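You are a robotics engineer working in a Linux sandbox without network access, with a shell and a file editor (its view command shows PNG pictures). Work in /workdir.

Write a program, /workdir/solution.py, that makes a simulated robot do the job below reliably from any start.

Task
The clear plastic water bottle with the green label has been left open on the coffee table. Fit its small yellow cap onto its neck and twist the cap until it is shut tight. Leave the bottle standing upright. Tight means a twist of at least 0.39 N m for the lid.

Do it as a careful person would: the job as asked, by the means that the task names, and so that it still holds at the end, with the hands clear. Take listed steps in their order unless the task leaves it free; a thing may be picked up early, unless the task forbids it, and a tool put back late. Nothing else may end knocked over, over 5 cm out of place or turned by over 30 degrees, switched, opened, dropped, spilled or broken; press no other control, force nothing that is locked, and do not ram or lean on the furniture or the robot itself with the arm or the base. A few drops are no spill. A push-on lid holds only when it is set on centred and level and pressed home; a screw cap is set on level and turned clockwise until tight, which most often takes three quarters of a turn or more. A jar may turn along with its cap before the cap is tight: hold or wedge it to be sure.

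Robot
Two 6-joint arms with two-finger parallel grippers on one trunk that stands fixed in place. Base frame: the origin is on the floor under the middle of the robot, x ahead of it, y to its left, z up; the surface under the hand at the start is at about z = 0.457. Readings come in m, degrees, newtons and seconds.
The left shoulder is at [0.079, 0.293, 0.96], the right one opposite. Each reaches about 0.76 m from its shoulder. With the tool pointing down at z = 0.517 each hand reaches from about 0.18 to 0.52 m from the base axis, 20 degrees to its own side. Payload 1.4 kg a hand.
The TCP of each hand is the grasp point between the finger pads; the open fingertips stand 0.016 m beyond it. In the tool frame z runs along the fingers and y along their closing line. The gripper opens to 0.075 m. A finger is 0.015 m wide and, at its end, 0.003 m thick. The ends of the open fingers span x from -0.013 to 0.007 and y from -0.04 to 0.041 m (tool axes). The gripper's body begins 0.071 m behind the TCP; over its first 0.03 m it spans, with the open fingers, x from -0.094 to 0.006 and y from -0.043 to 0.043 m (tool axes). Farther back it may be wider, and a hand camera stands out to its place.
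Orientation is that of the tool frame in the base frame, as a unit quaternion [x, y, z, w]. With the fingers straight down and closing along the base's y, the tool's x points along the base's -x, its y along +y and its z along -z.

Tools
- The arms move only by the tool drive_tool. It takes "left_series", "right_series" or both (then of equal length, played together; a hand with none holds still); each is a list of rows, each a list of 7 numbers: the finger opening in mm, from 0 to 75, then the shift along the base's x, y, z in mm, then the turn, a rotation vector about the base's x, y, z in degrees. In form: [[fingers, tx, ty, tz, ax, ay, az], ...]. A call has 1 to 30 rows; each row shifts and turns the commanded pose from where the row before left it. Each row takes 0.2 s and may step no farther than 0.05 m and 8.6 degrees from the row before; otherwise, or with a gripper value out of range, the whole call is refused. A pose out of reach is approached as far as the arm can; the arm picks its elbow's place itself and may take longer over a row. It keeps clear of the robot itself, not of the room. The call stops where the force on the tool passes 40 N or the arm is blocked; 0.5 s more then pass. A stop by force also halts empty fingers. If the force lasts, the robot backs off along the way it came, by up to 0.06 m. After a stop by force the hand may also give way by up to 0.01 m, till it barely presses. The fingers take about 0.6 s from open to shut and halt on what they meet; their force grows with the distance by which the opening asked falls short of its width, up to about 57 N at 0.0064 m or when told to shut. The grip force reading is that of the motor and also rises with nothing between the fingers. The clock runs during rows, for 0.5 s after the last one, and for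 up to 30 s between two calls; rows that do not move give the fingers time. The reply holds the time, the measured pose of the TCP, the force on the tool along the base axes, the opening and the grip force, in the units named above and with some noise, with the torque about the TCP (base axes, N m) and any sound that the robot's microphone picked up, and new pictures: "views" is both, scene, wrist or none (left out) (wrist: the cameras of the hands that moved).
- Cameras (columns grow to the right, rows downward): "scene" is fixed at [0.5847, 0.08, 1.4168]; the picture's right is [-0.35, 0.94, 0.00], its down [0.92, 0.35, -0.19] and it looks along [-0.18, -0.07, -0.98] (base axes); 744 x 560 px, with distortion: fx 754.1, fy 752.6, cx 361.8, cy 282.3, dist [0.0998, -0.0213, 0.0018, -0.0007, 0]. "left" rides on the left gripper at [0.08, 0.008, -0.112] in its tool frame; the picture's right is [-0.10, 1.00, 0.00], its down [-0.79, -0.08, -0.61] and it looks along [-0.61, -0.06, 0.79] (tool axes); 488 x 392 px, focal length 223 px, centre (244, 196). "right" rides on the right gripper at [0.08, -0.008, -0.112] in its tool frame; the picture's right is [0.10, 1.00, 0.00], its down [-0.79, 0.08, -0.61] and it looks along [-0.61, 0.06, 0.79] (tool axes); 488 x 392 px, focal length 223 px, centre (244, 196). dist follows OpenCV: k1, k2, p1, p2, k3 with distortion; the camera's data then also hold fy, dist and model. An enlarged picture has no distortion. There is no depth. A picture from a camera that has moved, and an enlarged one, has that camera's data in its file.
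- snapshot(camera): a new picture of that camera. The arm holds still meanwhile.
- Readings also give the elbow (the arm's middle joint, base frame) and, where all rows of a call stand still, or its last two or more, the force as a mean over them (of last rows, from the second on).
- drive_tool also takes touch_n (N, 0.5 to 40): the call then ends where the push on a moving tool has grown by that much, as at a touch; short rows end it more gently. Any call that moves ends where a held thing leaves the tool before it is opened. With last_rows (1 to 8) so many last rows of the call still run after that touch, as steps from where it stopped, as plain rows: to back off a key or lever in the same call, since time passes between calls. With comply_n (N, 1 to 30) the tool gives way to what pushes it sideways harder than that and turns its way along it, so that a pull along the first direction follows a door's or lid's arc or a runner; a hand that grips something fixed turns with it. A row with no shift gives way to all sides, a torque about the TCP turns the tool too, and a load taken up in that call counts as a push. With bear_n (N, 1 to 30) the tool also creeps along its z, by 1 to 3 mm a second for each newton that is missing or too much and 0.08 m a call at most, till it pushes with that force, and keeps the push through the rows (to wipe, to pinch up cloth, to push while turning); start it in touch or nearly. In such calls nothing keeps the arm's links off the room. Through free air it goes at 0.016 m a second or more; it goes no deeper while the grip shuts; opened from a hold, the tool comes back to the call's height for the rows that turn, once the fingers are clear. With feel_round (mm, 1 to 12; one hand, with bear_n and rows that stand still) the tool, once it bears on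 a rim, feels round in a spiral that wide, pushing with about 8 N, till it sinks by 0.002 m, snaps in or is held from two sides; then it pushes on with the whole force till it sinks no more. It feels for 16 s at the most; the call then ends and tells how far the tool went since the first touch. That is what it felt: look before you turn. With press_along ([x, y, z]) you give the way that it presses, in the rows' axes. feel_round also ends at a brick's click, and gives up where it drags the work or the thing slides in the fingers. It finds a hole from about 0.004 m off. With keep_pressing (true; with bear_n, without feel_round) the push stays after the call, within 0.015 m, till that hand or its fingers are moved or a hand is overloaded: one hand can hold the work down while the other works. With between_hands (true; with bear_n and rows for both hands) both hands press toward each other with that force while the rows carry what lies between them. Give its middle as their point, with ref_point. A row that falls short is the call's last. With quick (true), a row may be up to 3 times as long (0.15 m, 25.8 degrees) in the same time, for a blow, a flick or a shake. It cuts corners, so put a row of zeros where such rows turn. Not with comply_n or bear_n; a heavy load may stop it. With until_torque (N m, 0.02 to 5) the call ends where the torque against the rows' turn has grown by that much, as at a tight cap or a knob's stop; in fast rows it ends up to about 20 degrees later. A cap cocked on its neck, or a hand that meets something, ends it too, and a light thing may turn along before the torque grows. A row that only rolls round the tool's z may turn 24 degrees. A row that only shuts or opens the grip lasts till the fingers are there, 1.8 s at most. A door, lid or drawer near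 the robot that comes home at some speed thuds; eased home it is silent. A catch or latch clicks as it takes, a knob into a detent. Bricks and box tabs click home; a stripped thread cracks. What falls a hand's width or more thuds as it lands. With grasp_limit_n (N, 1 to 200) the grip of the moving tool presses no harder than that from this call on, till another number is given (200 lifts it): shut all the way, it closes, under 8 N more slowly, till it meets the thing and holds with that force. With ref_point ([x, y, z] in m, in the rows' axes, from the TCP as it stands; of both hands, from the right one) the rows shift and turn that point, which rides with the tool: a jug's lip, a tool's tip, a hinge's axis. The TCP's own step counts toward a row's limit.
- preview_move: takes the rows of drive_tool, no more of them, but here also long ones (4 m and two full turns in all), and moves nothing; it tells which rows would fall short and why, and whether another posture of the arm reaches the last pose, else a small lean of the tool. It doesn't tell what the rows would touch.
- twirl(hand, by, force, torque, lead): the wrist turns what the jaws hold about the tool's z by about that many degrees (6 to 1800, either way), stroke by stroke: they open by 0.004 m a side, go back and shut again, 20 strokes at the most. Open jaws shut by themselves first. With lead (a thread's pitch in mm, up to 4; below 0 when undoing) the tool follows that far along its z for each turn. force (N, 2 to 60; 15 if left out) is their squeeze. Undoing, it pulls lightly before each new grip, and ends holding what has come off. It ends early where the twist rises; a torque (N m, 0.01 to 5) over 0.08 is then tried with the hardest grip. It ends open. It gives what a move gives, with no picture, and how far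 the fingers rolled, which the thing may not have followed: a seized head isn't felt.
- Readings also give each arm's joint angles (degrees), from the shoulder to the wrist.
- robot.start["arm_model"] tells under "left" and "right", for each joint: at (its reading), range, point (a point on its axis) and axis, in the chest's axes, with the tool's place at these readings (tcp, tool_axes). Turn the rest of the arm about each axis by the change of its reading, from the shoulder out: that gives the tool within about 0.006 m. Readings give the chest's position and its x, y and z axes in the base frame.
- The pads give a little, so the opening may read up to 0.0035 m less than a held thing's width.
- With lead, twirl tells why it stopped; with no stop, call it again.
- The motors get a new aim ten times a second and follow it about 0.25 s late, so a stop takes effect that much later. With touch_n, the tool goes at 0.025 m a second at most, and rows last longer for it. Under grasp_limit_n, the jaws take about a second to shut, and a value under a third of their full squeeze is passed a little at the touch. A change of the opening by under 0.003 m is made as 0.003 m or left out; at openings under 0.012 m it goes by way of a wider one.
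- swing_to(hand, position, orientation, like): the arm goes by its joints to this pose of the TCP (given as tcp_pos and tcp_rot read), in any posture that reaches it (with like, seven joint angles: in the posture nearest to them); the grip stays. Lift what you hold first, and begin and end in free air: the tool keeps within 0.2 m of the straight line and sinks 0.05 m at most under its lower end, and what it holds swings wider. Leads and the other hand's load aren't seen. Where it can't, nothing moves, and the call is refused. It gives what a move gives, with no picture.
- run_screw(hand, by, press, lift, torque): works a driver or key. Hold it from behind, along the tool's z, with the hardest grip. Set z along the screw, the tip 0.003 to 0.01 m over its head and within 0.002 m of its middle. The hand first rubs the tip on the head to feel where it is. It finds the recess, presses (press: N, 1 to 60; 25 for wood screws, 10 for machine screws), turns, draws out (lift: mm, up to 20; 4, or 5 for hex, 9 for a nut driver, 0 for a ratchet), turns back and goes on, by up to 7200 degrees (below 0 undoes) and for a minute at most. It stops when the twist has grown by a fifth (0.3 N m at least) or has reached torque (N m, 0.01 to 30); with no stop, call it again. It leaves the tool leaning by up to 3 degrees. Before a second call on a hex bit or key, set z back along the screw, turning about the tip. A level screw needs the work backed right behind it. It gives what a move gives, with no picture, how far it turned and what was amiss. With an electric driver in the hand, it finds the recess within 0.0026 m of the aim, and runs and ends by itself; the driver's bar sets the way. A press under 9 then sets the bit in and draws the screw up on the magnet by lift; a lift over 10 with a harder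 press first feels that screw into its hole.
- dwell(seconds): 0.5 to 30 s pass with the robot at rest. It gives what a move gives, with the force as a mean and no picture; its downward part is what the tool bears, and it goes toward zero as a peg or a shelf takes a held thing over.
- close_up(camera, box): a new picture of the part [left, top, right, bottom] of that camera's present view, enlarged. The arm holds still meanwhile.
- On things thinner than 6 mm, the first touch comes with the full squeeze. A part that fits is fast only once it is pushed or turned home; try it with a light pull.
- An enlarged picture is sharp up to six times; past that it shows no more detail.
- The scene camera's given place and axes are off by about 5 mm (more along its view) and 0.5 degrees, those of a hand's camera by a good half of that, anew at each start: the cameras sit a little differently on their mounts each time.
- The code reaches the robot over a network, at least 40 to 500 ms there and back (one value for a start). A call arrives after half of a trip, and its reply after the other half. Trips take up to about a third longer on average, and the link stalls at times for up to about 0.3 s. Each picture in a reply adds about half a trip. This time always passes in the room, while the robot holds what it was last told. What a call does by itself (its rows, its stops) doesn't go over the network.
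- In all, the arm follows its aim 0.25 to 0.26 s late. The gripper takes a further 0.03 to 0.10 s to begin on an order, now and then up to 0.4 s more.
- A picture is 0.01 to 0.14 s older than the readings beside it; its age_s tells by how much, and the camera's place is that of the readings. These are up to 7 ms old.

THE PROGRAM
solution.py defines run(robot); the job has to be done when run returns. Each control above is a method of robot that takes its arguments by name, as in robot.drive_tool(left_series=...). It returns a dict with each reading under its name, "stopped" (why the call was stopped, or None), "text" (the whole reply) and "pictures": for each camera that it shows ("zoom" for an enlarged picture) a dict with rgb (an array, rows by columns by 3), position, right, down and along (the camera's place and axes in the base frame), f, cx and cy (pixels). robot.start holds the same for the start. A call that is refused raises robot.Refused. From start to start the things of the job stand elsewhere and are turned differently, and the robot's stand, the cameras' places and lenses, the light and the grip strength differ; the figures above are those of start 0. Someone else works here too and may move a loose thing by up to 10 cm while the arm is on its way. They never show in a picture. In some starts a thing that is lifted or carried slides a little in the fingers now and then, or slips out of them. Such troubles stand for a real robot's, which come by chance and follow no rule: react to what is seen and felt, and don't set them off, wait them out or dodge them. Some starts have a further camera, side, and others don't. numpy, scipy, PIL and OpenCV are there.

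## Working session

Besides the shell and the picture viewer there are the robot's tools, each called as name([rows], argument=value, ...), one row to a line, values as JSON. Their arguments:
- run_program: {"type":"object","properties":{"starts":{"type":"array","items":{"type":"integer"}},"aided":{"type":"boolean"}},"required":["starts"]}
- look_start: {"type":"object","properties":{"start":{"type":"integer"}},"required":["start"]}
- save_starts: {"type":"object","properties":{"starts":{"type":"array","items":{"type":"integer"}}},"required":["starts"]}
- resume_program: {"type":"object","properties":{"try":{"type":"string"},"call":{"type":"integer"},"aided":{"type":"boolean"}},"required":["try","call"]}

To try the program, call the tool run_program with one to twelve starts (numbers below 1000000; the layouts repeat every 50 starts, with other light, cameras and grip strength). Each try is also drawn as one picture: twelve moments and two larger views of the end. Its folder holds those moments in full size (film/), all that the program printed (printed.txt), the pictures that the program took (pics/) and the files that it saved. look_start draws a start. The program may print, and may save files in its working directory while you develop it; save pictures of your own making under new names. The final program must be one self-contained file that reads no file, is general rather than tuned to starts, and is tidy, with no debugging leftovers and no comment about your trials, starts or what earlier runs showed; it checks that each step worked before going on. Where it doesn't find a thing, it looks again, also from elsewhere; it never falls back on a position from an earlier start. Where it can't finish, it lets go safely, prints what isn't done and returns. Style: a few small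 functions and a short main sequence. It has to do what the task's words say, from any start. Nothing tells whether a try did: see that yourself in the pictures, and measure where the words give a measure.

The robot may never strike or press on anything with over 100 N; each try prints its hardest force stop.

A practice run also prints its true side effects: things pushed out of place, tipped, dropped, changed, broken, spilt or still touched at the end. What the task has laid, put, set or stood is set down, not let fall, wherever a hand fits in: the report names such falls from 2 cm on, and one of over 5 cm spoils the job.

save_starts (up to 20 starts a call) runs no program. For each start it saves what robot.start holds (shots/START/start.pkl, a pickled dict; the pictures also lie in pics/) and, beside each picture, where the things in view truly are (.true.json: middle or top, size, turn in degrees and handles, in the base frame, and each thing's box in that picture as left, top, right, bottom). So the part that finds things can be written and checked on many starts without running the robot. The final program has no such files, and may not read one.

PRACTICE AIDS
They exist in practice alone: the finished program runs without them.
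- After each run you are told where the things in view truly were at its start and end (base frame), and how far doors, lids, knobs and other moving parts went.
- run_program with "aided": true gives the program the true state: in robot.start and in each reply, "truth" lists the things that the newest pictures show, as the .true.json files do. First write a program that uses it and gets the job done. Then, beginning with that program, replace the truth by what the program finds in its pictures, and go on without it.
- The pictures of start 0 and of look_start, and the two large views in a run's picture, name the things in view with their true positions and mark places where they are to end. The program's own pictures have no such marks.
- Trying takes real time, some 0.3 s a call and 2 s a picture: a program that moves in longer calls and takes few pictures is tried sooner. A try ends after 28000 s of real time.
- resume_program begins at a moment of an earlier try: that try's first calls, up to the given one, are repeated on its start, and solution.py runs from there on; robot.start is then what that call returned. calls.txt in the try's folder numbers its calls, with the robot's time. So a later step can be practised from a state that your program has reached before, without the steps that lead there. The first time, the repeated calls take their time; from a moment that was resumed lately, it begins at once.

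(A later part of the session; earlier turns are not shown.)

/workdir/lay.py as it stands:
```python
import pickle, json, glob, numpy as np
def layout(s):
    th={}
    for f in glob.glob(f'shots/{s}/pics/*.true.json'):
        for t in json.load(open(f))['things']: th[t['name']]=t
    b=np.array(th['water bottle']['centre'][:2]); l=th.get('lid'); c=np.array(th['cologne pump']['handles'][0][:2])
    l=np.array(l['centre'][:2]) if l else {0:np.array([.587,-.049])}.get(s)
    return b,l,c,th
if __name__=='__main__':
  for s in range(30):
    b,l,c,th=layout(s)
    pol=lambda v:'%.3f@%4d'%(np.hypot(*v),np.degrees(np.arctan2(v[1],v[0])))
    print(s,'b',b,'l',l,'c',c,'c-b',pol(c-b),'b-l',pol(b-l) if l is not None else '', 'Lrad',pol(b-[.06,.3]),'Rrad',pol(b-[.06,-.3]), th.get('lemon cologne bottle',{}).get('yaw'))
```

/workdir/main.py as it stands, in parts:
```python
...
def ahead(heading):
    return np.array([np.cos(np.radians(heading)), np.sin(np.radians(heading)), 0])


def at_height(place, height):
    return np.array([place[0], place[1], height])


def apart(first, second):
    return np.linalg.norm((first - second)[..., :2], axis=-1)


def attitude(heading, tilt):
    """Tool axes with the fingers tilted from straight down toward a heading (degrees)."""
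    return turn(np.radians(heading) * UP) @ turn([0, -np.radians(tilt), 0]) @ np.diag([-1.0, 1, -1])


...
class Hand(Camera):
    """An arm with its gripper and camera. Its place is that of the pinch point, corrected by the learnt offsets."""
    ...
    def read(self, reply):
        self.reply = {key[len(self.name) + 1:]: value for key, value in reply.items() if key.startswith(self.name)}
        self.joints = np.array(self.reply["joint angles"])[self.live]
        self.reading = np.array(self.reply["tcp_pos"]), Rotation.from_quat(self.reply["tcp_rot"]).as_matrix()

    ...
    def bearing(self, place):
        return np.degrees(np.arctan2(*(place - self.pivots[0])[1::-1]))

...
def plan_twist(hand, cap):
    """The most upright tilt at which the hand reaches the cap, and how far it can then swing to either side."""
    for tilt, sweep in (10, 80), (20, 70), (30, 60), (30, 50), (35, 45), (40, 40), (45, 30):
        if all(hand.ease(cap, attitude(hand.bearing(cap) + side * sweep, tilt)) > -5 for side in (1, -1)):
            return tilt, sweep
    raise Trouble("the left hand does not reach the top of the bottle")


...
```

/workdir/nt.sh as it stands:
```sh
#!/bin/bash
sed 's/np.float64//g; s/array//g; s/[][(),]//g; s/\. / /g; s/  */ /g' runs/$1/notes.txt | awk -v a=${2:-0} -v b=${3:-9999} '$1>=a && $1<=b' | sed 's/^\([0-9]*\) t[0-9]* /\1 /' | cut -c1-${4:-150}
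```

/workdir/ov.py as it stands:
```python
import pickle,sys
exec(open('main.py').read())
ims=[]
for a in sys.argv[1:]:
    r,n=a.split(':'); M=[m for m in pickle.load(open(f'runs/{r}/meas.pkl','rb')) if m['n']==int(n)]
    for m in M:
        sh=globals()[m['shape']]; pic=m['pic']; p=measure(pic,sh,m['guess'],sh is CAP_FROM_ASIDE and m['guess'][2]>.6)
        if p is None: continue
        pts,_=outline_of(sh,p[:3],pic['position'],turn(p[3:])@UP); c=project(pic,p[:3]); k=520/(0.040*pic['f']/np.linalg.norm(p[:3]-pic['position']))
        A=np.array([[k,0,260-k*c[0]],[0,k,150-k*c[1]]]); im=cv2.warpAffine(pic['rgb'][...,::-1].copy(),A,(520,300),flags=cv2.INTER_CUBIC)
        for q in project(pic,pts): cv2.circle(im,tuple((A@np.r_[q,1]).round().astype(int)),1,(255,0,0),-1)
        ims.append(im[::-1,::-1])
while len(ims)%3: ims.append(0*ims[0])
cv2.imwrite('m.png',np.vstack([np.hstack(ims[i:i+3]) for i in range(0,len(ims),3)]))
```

View /workdir/runs/017_start22/film.png

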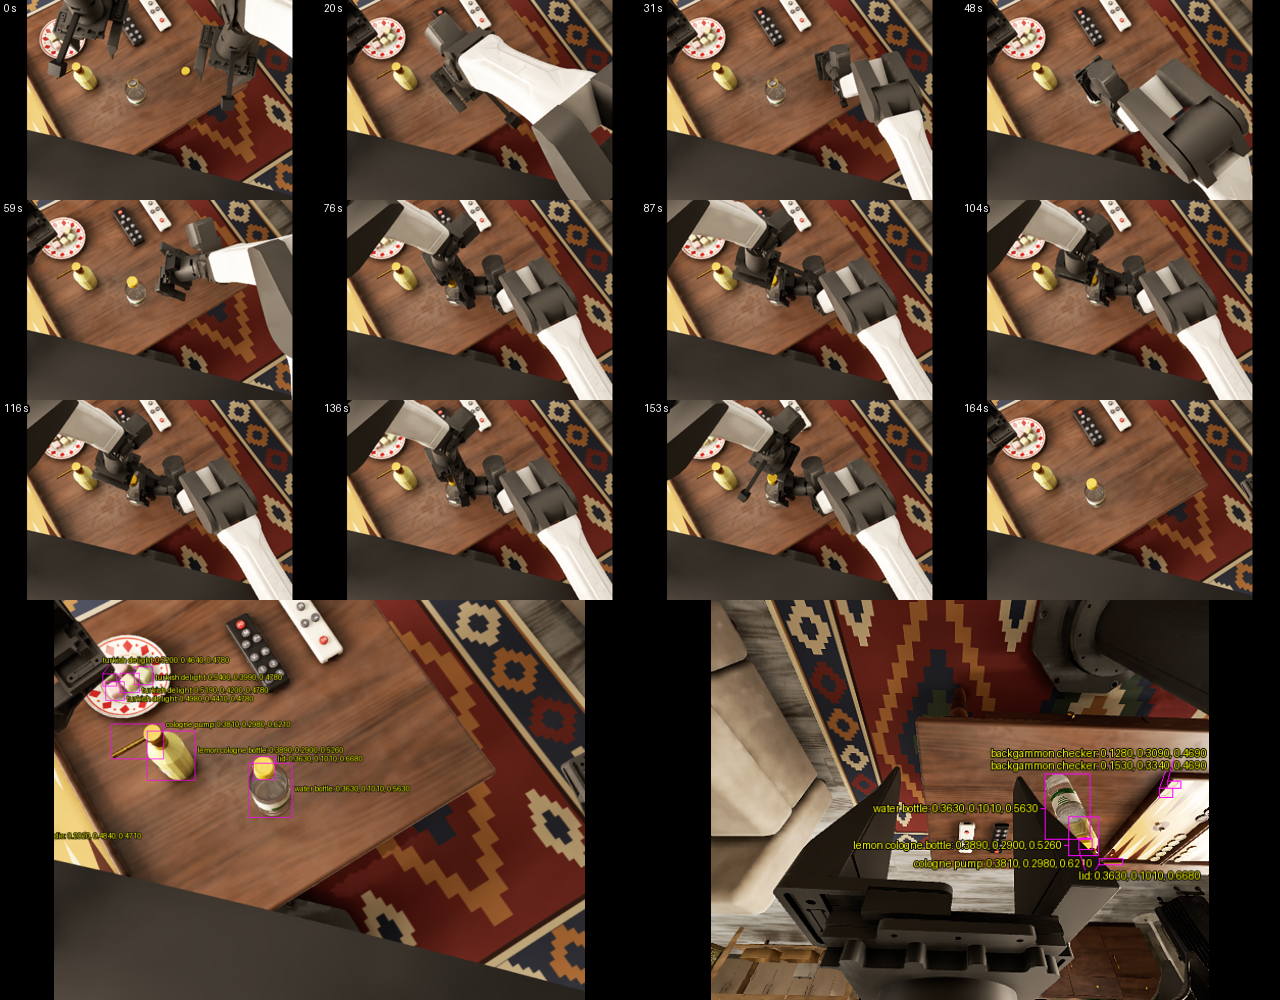

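```bash
cd /workdir && python3 - <<'EOF'
import pickle,numpy as np,glob,os
np.set_printoptions(suppress=True,linewidth=200,precision=1)
for r in ('007_start22','008_start22','017_start22'):
    p=f'runs/{r}/log.pkl'
    if not os.path.exists(p): print(r,'no log',os.listdir(f'runs/{r}')); continue
    L=pickle.load(open(p,'rb')); last=None
    print(r,len(L))
    for i,it in enumerate(L):
        o=it[-1] if not isinstance(it,dict) else it
        for t in o.get('truth') or []:
            if t['name']=='lid' and t['centre'][2]>.66:
                k=(t['yaw'],t['centre'][2],t['tilt'])
                if k!=last and t['centre'][2]<.6705: print('  ',i,k,{a:b for a,b in t.items() if a not in('name','centre','yaw','tilt','box','size')},end='')
                last=k
    print()
L=pickle.load(open('runs/017_start22/log.pkl','rb'))
for i in list(range(53,66))+[72,83,84,87,106,107,136]:
    o=L[i][2]
    if 'left_joint angles' in o: print(i,L[i][0],o['left_joint angles'],o['left_tcp_pos'])
print(L[0][2]['arm_model']['left']['range'], L[53][2]['right_joint angles'])
EOF
./nt.sh 017_start7 20 75 170 | cut -c1-170
```

```text
007_start22 69
   43 (-112.0, 0.67, 0) {'foot_top_z': [0.663, 0.677]}   59 (-113.0, 0.67, 1) {'foot_top_z': [0.663, 0.677]}   63 (-113.0, 0.67, 0) {'foot_top_z': [0.663, 0.677]}
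008_start22 113
   43 (-112.0, 0.67, 0) {'foot_top_z': [0.663, 0.677]}   59 (-113.0, 0.67, 1) {'foot_top_z': [0.663, 0.677]}   63 (-113.0, 0.67, 0) {'foot_top_z': [0.663, 0.677]}   69 (-112.0, 0.67, 0) {'foot_top_z': [0.663, 0.677]}   83 (-135.0, 0.67, 0) {'foot_top_z': [0.663, 0.677]}   84 (-159.0, 0.67, 0) {'foot_top_z': [0.663, 0.676]}   85 (177.0, 0.669, 0) {'foot_top_z': [0.663, 0.676]}   86 (154.0, 0.669, 1) {'foot_top_z': [0.662, 0.676]}   87 (129.0, 0.669, 1) {'foot_top_z': [0.662, 0.676]}   88 (106.0, 0.669, 1) {'foot_top_z': [0.662, 0.675]}   89 (82.0, 0.668, 1) {'foot_top_z': [0.662, 0.675]}   90 (58.0, 0.668, 1) {'foot_top_z': [0.661, 0.675]}   106 (35.0, 0.668, 1) {'foot_top_z': [0.661, 0.675]}   107 (11.0, 0.668, 2) {'foot_top_z': [0.661, 0.675]}   108 (-10.0, 0.668, 2) {'foot_top_z': [0.661, 0.675]}   109 (-24.0, 0.668, 3) {'foot_top_z': [0.66, 0.675]}   112 (-23.0, 0.668, 2) {'foot_top_z': [0.66, 0.675]}
017_start22 145
   41 (-111.0, 0.67, 0) {'foot_top_z': [0.663, 0.676]}   61 (177.0, 0.67, 1) {'foot_top_z': [0.663, 0.677]}   62 (-180.0, 0.67, 2) {'foot_top_z': [0.663, 0.677]}   63 (-179.0, 0.67, 2) {'foot_top_z': [0.663, 0.677]}   64 (-180.0, 0.67, 2) {'foot_top_z': [0.663, 0.677]}   84 (-179.0, 0.67, 2) {'foot_top_z': [0.663, 0.677]}   107 (-179.0, 0.67, 3) {'foot_top_z': [0.663, 0.678]}   108 (179.0, 0.67, 3) {'foot_top_z': [0.662, 0.678]}   109 (175.0, 0.67, 3) {'foot_top_z': [0.662, 0.678]}   110 (172.0, 0.67, 3) {'foot_top_z': [0.662, 0.678]}   111 (168.0, 0.67, 3) {'foot_top_z': [0.662, 0.678]}   112 (165.0, 0.67, 3) {'foot_top_z': [0.662, 0.678]}   113 (161.0, 0.67, 3) {'foot_top_z': [0.662, 0.678]}   114 (158.0, 0.67, 3) {'foot_top_z': [0.662, 0.678]}   115 (154.0, 0.67, 3) {'foot_top_z': [0.662, 0.678]}   116 (151.0, 0.67, 3) {'foot_top_z': [0.662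, 0.678]}   117 (147.0, 0.67, 3) {'foot_top_z': [0.662, 0.678]}   118 (144.0, 0.67, 3) {'foot_top_z': [0.662, 0.678]}   119 (140.0, 0.67, 3) {'foot_top_z': [0.662, 0.677]}   120 (136.0, 0.67, 3) {'foot_top_z': [0.662, 0.677]}   121 (133.0, 0.67, 3) {'foot_top_z': [0.662, 0.677]}   122 (129.0, 0.67, 3) {'foot_top_z': [0.662, 0.677]}   123 (126.0, 0.67, 3) {'foot_top_z': [0.662, 0.677]}   124 (122.0, 0.669, 3) {'foot_top_z': [0.662, 0.677]}   125 (119.0, 0.669, 3) {'foot_top_z': [0.662, 0.677]}   126 (116.0, 0.669, 3) {'foot_top_z': [0.662, 0.677]}   127 (113.0, 0.669, 3) {'foot_top_z': [0.662, 0.677]}   128 (110.0, 0.669, 3) {'foot_top_z': [0.662, 0.677]}   129 (107.0, 0.669, 3) {'foot_top_z': [0.662, 0.677]}   130 (104.0, 0.669, 3) {'foot_top_z': [0.662, 0.677]}   131 (100.0, 0.669, 3) {'foot_top_z': [0.662, 0.677]}   132 (97.0, 0.669, 3) {'foot_top_z': [0.662, 0.677]}   133 (93.0, 0.669, 4) {'foot_top_z': [0.661, 0.677]}   134 (90.0, 0.67, 5) {'foot_top_z': [0.661, 0.678]}   135 (87.0, 0.669, 5) {'foot_top_z': [0.661, 0.678]}   136 (84.0, 0.669, 5) {'foot_top_z': [0.661, 0.677]}   137 (90.0, 0.669, 4) {'foot_top_z': [0.662, 0.677]}   138 (91.0, 0.669, 4) {'foot_top_z': [0.662, 0.677]}   140 (91.0, 0.668, 0) {'foot_top_z': [0.662, 0.675]}
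53 drive_tool [-1.9, 11.5, 0.0, 119.6, 47.5, 87.4, -42.9] [0.3293, 0.3315, 0.8604]
54 drive_tool [30.0, 36.2, 0.0, 106.9, 36.2, 100.1, 75.8] [0.3682, 0.1072, 0.7679]
57 drive_tool [30.3, 47.4, 0.0, 106.4, 26.3, 100.3, 76.4] [0.3696, 0.1047, 0.7004]
59 drive_tool [30.8, 50.6, 0.0, 105.7, 23.5, 100.3, 76.8] [0.3696, 0.1005, 0.6819]
60 drive_tool [31.1, 50.8, 0.0, 105.4, 23.7, 100.8, 77.0] [0.3703, 0.1, 0.6815]
61 drive_tool [31.9, 51.1, 0.0, 105.1, 14.6, 90.7, 5.7] [0.3764, 0.1, 0.6817]
62 drive_tool [31.6, 51.1, 0.0, 104.7, 15.7, 92.9, 3.6] [0.3806, 0.109, 0.6828]
63 drive_tool [32.4, 47.1, 0.0, 105.2, 20.0, 92.0, 3.3] [0.3733, 0.1047, 0.7066]
64 drive_tool [30.8, 47.2, 0.0, 104.2, 36.7, 98.4, 117.5] [0.3698, 0.0986, 0.7083]
65 drive_tool [30.3, 47.1, 0.0, 105.0, 35.4, 98.3, 117.5] [0.3709, 0.1009, 0.7061]
72 drive_tool [30.3, 46.8, 0.0, 105.4, 34.8, 98.4, 117.5] [0.3725, 0.1004, 0.7074]
83 drive_tool [29.4, 51.3, 0.0, 105.2, 30.5, 98.2, 116.4] [0.3737, 0.1056, 0.6792]
84 drive_tool [29.3, 51.3, 0.0, 105.2, 30.5, 98.3, 117.0] [0.3745, 0.1063, 0.6794]
87 drive_tool [29.3, 46.5, 0.0, 105.5, 34.3, 98.5, 117.2] [0.3776, 0.1056, 0.7083]
106 drive_tool [29.5, 51.2, 0.0, 105.9, 28.5, 98.3, 112.0] [0.3734, 0.1041, 0.6782]
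107 drive_tool [28.9, 52.1, 0.0, 103.7, 31.1, 97.7, 112.0] [0.3757, 0.1051, 0.6787]
136 drive_tool [31.3, 52.9, 0.0, 101.9, 17.2, 93.7, 18.1] [0.384, 0.0993, 0.6786]
[[-148.0, 173.0], [-88.0, 118.0], [0.0, 0.0], [2.0, 175.0], [-88.0, 88.0], [2.0, 178.0], [-118.0, 118.0]] [39.9, 92.4, 0.0, 84.4, -57.3, 34.9, -24.9]
20 settle right 553.1 -11.3 461.1 lag 4 4.2 4.4 F -7.5 -2.9 8.6 w 0.0551 0.1 miss 0.2 0.1 1.8
21 grip 0 20 right 553.3 -12 461 lag 4.2 3.5 4.3 F -3.9 -2.0 3.7 w 0.0308 16.8
22 nudge 0 0 30 right 542.7 -18.1 477.7 lag -6.3 -2.5 -8.7 F 5.0 3.2 -7.9 w 0.0308 17.4
22 SET_CAP_ON | lid 541 -21 479 y-135 t2 bot 484 142 563 y76 t0
22 plan_front 46.31501419138949
23 nudge 0 0 269.3 right 553.4 -14.5 750.9 lag 3.6 0.7 -4.8 F 4.3 2.6 -3.7 w 0.0308 16.8
25 grain None
26 measure bottle ok 486.6 146.3 654.3 d 3.6 3.3 -2.7 lean 0 -0 q0.87 l0.91 | lid 484 143 752 y-119 t2 bot 484 142 563 y76 t0
29 rel -1.8 0.5 34.0 L -0.2 -6.6 T -0.7 0.7 33.0 t7/0 N 0.6 0.6 1.5 lag -0.5 q 74 86
31 rel 0.7 0.4 34.9 L -0.3 -7.5 T 1.4 -0.0 34.0 t8/0 N -0.0 0.0 0.6 lag 5.0 q 78 82
33 rel 0.2 0.5 30.8 L -0.2 -7.6 T 0.7 0.7 30.0 t8/0 N 0.1 0.2 0.4 lag 6.3 q 74 80
35 rel 0.4 0.4 28.1 L -0.2 -8.1 T 0.7 0.7 27.0 t9/0 N -0.5 -0.5 0.3 lag 8.4 q 75 82
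37 rel -1.2 0.5 23.2 L -0.1 -7.8 T -0.7 0.7 22.0 t9/0 N -0.9 -0.4 -0.1 lag 7.5 q 75 81
39 rel -2.5 0.4 18.8 L -0.1 -8.4 T -2.1 0.8 17.0 t9/0 N 0.4 -0.5 -0.1 lag 9.1 q 78 84
39 happ 18.5
41 rel -0.3 0.2 18.1 L -0.2 -9.3 T -0.7 0.7 16.0 t9/0 N 0.5 -0.2 0.2 lag 8.7 q 69 82
41 happ 18.0
43 rel -0.2 -0.1 15.3 L -0.1 -6.9 T 0.0 0.0 14.0 t7/0 N -0.3 -0.7 0.2 lag 6.3 q 74 83
43 happ 15.3
43 hook_cap True
44 grip 55 right 486.4 144.7 671.6 lag 1.6 2.2 5.5 F -3.3 -4.2 3.0 w 0.0547 0.0
45 nudge 0 0 30 right 483.9 142.2 687.4 lag -0.9 -0.3 -8.5 F 2.0 1.9 -3.5 w 0.0547 0.1
45 CHECK_SEAT | lid 484 142 670 y-121 t0 bot 484 142 563 y76 t0
45 plan_front 46.30615536717781
46 rel 0.5 -0.0 13.6 L 0.5 0.5 T 0.0 0.0 13.0 t0/0 N -0.1 -0.6 0.4 lag -8.6 q 86 86
46 happ 13.7
46 HOLD_BOTTLE | lid 484 142 670 y-121 t0 bot 484 142 563 y76 t0
46 plan_side 76.24359029944111
50 settle right 465 48.9 573.1 lag 2.3 1.9 3.8 F -1.9 0.7 0.9 w 0.0749 0.0 miss -1.5 0.2 0.9
51 fingers -0.5 0.3 0.4 q0.65
51 grain None
52 measure bottle ok 492 170.1 684.6 d 3.8 21.3 14.6 lean -0 0 q0.59 l0.92 | lid 484 142 670 y-121 t0 bot 484 142 563 y76 t0
52 PRINT close_bottle: the bottle is no longer where it was
52 WITHDRAW | lid 484 142 670 y-121 t0 bot 484 142 563 y76 t0
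54 nudge 0 0 183.1 right 444 -47.5 749.5 lag 1.5 0.3 -5.5 F 2.1 2.3 -4.3 w 0.0749 0.2
55 SURVEY | lid 484 142 670 y-121 t0 bot 484 142 563 y76 t0
57 measure bottle ok 490.5 140.6 648.6 d 7 -1.4 -21.4 lean -0 -0 q0.85 l0.99 | lid 484 142 670 y-121 t0 bot 484 142 563 y76 t0
58 measure cap FAIL 536.3 137.8 507.2 d -8.7 3.3 43.7 lean -0 -0 q0.32 l0.66 | lid 484 142 670 y-121 t0 bot 484 142 563 y76 t0
59 measure cap FAIL 419 309.3 482.6 d -10.5 -0.7 19.1 lean 0 0 q0.36 l0.56 | lid 484 142 670 y-121 t0 bot 484 142 563 y76 t0
60 measure cap FAIL 419.7 -185 494 d -6.8 10.5 30.5 lean -0 0 q0.36 l0.48 | lid 484 142 670 y-121 t0 bot 484 142 563 y76 t0
62 fingers 0.6 0.2 -0.6 q0.80
62 grain -0.4 0.1 -0.6 -0.3 0 -0.1 sd 0.6 0.6 0.4
63 measure bottle ok 485 144 666.8 d 1.5 2 -3.2 lean 0 -0 q0.78 l0.99 | lid 484 142 670 y-121 t0 bot 484 142 563 y76 t0
63 CHECK_SEAT | lid 484 142 670 y-121 t0 bot 484 142 563 y76 t0
63 plan_front 46.21803041799914
65 fingers 0.1 0.2 0.6 q0.73
65 grain None
66 measure bottle ok 485.6 146.8 667.3 d 2.6 3.8 -2.7 lean 0 -0 q0.61 l0.99 | lid 484 142 670 y-121 t0 bot 484 142 563 y76 t0
68 rel -0.3 -0.0 13.9 L 0.7 1.0 T 0.0 0.0 13.0 t0/0 N 1.4 1.0 -0.0 lag 2.5 q 86 91
68 happ 13.8
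68 HOLD_BOTTLE | lid 484 142 670 y-121 t0 bot 484 142 563 y76 t0
68 plan_side 76.47071493567543
71 settle right 464.4 52.1 576.4 lag 2 2.1 2.7 F 0.3 0.1 -0.5 w 0.0749 0.0 miss -2 -1.1 -2.4
72 fingers -0.5 0.2 0.1 q0.66
72 grain None
73 measure bottle ok 492.2 169.3 684.2 d 4 20 14.2 lean -0 0 q0.60 l0.95 | lid 484 142 670 y-121 t0 bot 484 142 563 y76 t0
73 PRINT close_bottle: the bottle is no longer where it was
73 WITHDRAW | lid 484 142 670 y-121 t0 bot 484 142 563 y76 t0
75 nudge 0 0 178.4 right 442.8 -43.2 749.6 lag 1.1 1.5 -3.8 F 2.3 1.1 -4.2 w 0.0749 0.0
```

```bash
cd /workdir && ls runs/017_start22/film runs/008_start22/film; python3 - <<'EOF'
import pickle,numpy as np
from scipy.spatial.transform import Rotation as R
np.set_printoptions(suppress=True,linewidth=200,precision=2)
L=pickle.load(open('runs/008_start22/log.pkl','rb'))
for i in (80,82,83,86,90,105,106,109):
    o=L[i][-1]
    if 'left_joint angles' in o: print(i,o['left_joint angles'],o['left_tcp_pos'],R.from_quat(o['left_tcp_rot']).as_matrix()[:,[0,2]].T.ravel())
print(o['right_joint angles'],o['right_tcp_pos'],R.from_quat(o['right_tcp_rot']).as_matrix()[:,[0,2]].T.ravel())
L=pickle.load(open('runs/017_start22/log.pkl','rb'))
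for i in (60,61,107,126,127,136):
    o=L[i][-1]
    print(i,o['left_joint angles'],o['left_tcp_pos'],R.from_quat(o['left_tcp_rot']).as_matrix()[:,[0,2]].T.ravel())
print(o['right_joint angles'],o['right_tcp_pos'],R.from_quat(o['right_tcp_rot']).as_matrix()[:,[0,2]].T.ravel())
print(L[61][2]['text'][:900])
EOF
```

```text
runs/008_start22/film:
00_43s.png
01_49s.png
02_61s.png
03_68s.png
04_70s.png
05_76s.png
06_86s.png
07_91s.png
08_96s.png
09_105s.png
10_118s.png
11_123s.png

runs/017_start22/film:
00_0s.png
01_20s.png
02_31s.png
03_48s.png
04_59s.png
05_76s.png
06_87s.png
07_104s.png
08_116s.png
09_136s.png
10_153s.png
11_164s.png
80 [29.6, 50.7, 0.0, 107.0, 23.8, 100.5, 90.4] [0.3724, 0.1076, 0.678] [-0.48 -0.86 -0.18  0.07  0.17 -0.98]
83 [29.9, 50.9, 0.0, 106.7, 19.6, 99.6, 67.5] [0.3738, 0.1055, 0.6777] [-0.78 -0.6  -0.17  0.12  0.12 -0.98]
86 [32.0, 51.3, 0.0, 106.2, 12.7, 89.1, -1.0] [0.3752, 0.1007, 0.6775] [-0.83  0.54 -0.17  0.14 -0.1  -0.99]
90 [34.6, 51.0, 0.0, 106.6, 24.7, 78.6, -93.9] [0.3677, 0.0996, 0.6768] [ 0.61  0.77 -0.2  -0.14 -0.14 -0.98]
105 [29.2, 50.9, 0.0, 107.6, 23.1, 100.7, 90.0] [0.3713, 0.1114, 0.6751] [-0.48 -0.86 -0.18  0.07  0.17 -0.98]
106 [29.3, 50.9, 0.0, 107.6, 18.6, 99.8, 66.7] [0.3733, 0.1109, 0.6752] [-0.78 -0.6  -0.18  0.13  0.12 -0.98]
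109 [31.1, 51.4, 0.0, 106.9, 10.9, 89.7, 1.6] [0.3795, 0.1046, 0.6752] [-0.85  0.48 -0.19  0.16 -0.1  -0.98]
[38.5, 98.3, 0.0, 78.6, -61.0, 32.8, -22.2] [0.3674, 0.1118, 0.5663] [ 0.04 -0.23 -0.97 -0.14  0.96 -0.24]
60 [31.1, 50.8, 0.0, 105.4, 23.7, 100.8, 77.0] [0.3703, 0.1, 0.6815] [-0.69 -0.7  -0.18  0.1   0.16 -0.98]
61 [31.9, 51.1, 0.0, 105.1, 14.6, 90.7, 5.7] [0.3764, 0.1, 0.6817] [-0.89  0.43 -0.16  0.14 -0.08 -0.99]
107 [28.9, 52.1, 0.0, 103.7, 31.1, 97.7, 112.0] [0.3757, 0.1051, 0.6787] [-0.13 -0.98 -0.17 -0.04  0.17 -0.98]
126 [30.4, 53.0, 0.0, 101.9, 21.6, 97.3, 48.3] [0.3777, 0.1, 0.6783] [-0.94 -0.31 -0.14  0.12  0.08 -0.99]
127 [30.5, 53.0, 0.0, 101.9, 21.1, 97.0, 46.1] [0.3783, 0.0996, 0.678] [-0.95 -0.27 -0.14  0.12  0.07 -0.99]
136 [31.3, 52.9, 0.0, 101.9, 17.2, 93.7, 18.1] [0.384, 0.0993, 0.6786] [-0.96  0.22 -0.15  0.15 -0.02 -0.99]
[40.0, 92.7, 0.0, 84.4, -59.1, 36.9, -26.4] [0.3687, 0.1174, 0.5818] [ 0.09 -0.27 -0.96 -0.11  0.95 -0.28]
time: 80.4
left_tcp_pos: [0.3764, 0.1, 0.6817]
left_tcp_rot: [0.225, 0.971, -0.021, 0.077]
left_ft_force: [1.7, 1.4, -0.8]
left_moment: [-0.39, 0.35, 0.38]
left_width: 0.0304
left_grip_force: 38.1
left_joint angles: [31.9, 51.1, 0.0, 105.1, 14.6, 90.7, 5.7]
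left_elbow: [0.2508, 0.181, 1.126]
left hand out of reach, approached as far as the arm can: row 12 (row 12: the arm would meet the other arm; short by 0.0 m and 8.0 degrees)
right_tcp_pos: [0.3658, 0.1163, 0.5819]
right_tcp_rot: [0.615, -0.512, -0.442, -0.405]
right_ft_force: [-0.7, -1.9, 1.1]
right_moment: [0.46, -0.37, -0.36]
right_width: 0.0623
right_grip_force: 26.5
right_joint angles: [39.8, 92.6, 0.0, 84.3, -58.1, 35.6, -26.8]
right_elbow: [0.278, -0.118, 0.9481]
left joints allow a turn about the tool's z of: [0.0, -120.0]
chest position: [-0.0, -0.0001, 0.96]
chest axes: [[1.0, 0.0, -0.0001], [0.0, 1.0, 0.0], [0.0001, 0.0, 1.
```

```bash
cd /workdir && python3 - <<'EOF'
import cv2,numpy as np
fs=['runs/017_start22/film/05_76s.png','runs/017_start22/film/09_136s.png','runs/017_start22/film/10_153s.png','runs/008_start22/film/07_91s.png','runs/008_start22/film/08_96s.png','runs/008_start22/film/11_123s.png']
ims=[cv2.imread(f) for f in fs]; print(ims[0].shape)
ims=[cv2.resize(i[40:440,130:650],None,fx=1,fy=1) for i in ims]
cv2.imwrite('m.png',np.vstack([np.hstack(ims[:3]),np.hstack(ims[3:])]))
EOF
```

```text
(400, 640, 3)
```

View /workdir/m.png

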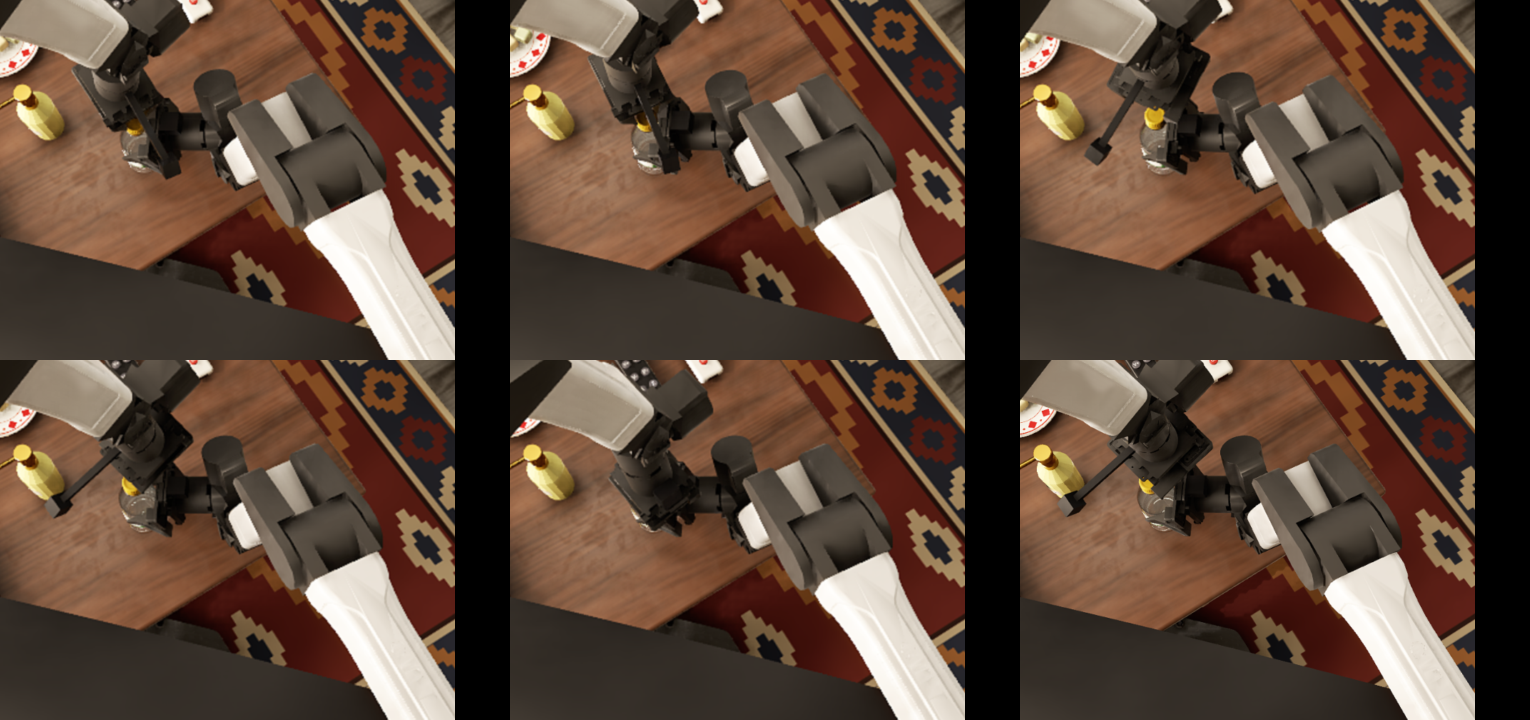

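```bash
cd /workdir && python3 grab.py 017_start22 017_start7 && sed -i 's/k=520\/(0.040/k=520\/(0.055/; s/(520,300)/(520,360)/; s/150-k/170-k/; s/circle(im,tuple((A@np.r_\[q,1\]).round().astype(int)),1,/circle(im,tuple((A@np.r_[q,1]).round().astype(int)),2,/' ov.py && python3 ov.py 017_start22:48 017_start7:52 017_start22:56 017_start22:58 017_start22:73 017_start7:66
```

```text
(no output)
```

View /workdir/m.png

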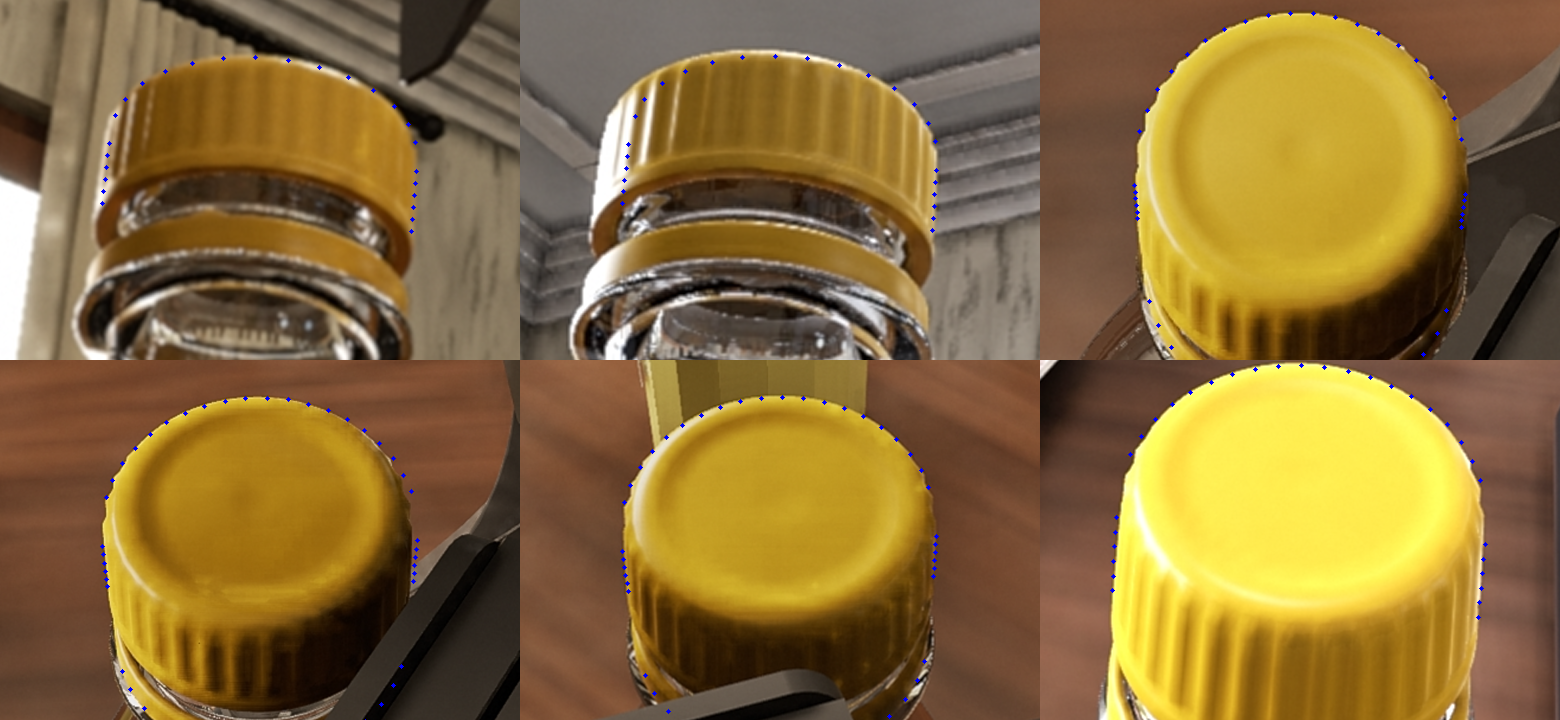

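```bash
cd /workdir && cat > t5.py <<'EOF'
import pickle
exec(open('main.py').read())
from lay import layout
for s in range(30):
    class R: start=pickle.load(open(f'shots/{s}/start.pkl','rb'))
    h=Hand(R,'right'); n=np.r_[layout(s)[0],.67]; out=[]
    for t,z in (72,.574),(78,.565),(72,.555),(82,.574),(66,.545):
        def ease(hd):
            lv,w=attitude(hd,t),at_height(n,z)
            return min(h.ease(*p) for p in ((w+0.008*ahead(hd),lv),(w-0.1*ahead(hd),lv)))
        b=max((h.bearing(n)+w for w in (45,30,60,15,75,0)),key=ease); out.append('%3d/%2d'%(ease(b),b-h.bearing(n)+.5))
    l=Hand(R,'left')
    print('%2d %.2f'%(s,apart(n,h.pivots[0])),*out,plan_twist(l,n),'L%d R%d'%(l.bearing(n),h.bearing(n)))
EOF
python3 t5.py; python3 - <<'EOF'
import pickle
L=pickle.load(open('/workdir/runs/017_start22/log.pkl','rb'))
print([k for k in L[61][2] if not k.startswith(('left_','right_'))]); print([L[i][2]['time'] for i in (60,61,62,63,64,65)], len(L[61][1]['left_series']))
print(L[61][2]['stopped'])
EOF
```

```text
 0 0.67   0/ 0 -11/ 0 -11/ 0 -11/ 0 -15/ 0 (20, 70) L-18 R40
 1 0.59   8/45   8/30   8/30   6/30   8/45 (10, 80) L-23 R44
 2 0.61   8/30   5/30   8/15   3/30   8/30 (10, 80) L-21 R43
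 3 0.64   8/15   4/ 0   6/ 0   1/15   6/ 0 (35, 45) L-25 R33
 4 0.53   8/45   8/45   8/45   8/45   8/45 (10, 80) L-32 R41
 5 0.63   8/15   4/15   8/ 0   2/15   8/ 0 (30, 60) L-24 R35
 6 0.32   7/45  -3/45   7/45 -11/45   8/45 (10, 80) L-60 R51
 7 0.61   8/30   5/30   8/30   4/30   8/30 (10, 80) L-20 R46
 8 0.38   8/45   2/45   8/45  -7/45   8/45 (10, 80) L-52 R53
 9 0.43   8/45   8/45   8/45   1/45   8/45 (10, 80) L-45 R51
10 0.47   8/45   8/45   8/45   8/45   8/45 (10, 80) L-39 R40
11 0.44   8/45   8/45   8/45   3/45   8/45 (10, 80) L-42 R47
12 0.60   8/45   8/30   8/30   7/30   8/30 (10, 80) L-16 R55
13 0.53   8/45   8/45   8/45   8/45   8/45 (10, 80) L-28 R51
14 0.65   8/ 0  -1/ 0   0/ 0  -2/ 0  -4/ 0 (10, 80) L-12 R51
15 0.44   8/45   8/45   8/45   3/45   8/45 (10, 80) L-43 R54
16 0.39   8/45   4/45   8/45  -5/45   8/45 (10, 80) L-49 R46
17 0.55   8/45   8/45   8/45   8/45   8/45 (20, 70) L-32 R35
18 0.49   8/45   8/45   8/45   8/45   8/45 (10, 80) L-36 R52
19 0.40   8/45   5/45   8/45  -3/45   8/45 (10, 80) L-47 R41
20 0.36   8/45   0/45   8/45  -9/45   8/45 (10, 80) L-55 R52
21 0.55   8/45   8/45   8/45   8/45   8/45 (10, 80) L-28 R45
22 0.51   8/45   8/45   8/45   8/45   8/45 (10, 80) L-32 R52
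23 0.54   8/45   8/45   8/45   8/45   8/45 (10, 80) L-26 R57
24 0.40   8/45   4/45   8/45  -4/45   8/45 (10, 80) L-49 R49
25 0.42   8/45   8/45   8/45   0/45   8/45 (10, 80) L-47 R60
26 0.39   8/45   3/45   8/45  -5/45   8/45 (10, 80) L-49 R37
27 0.66   6/ 0  -4/ 0  -3/ 0  -4/ 0  -7/ 0 (10, 80) L-11 R51
28 0.46   8/45   8/45   8/45   7/45   8/45 (30, 60) L-42 R29
29 0.54   8/45   8/45   8/45   8/45   8/45 (10, 80) L-26 R61
['stopped', 'text', 'time', 'left hand out of reach, approached as far as the arm can', "left joints allow a turn about the tool's z of", 'chest position', 'chest axes', 'truth', 'pictures']
[76.4, 80.4, 81.6, 82.5, 86.4, 87.2] 22
None
```

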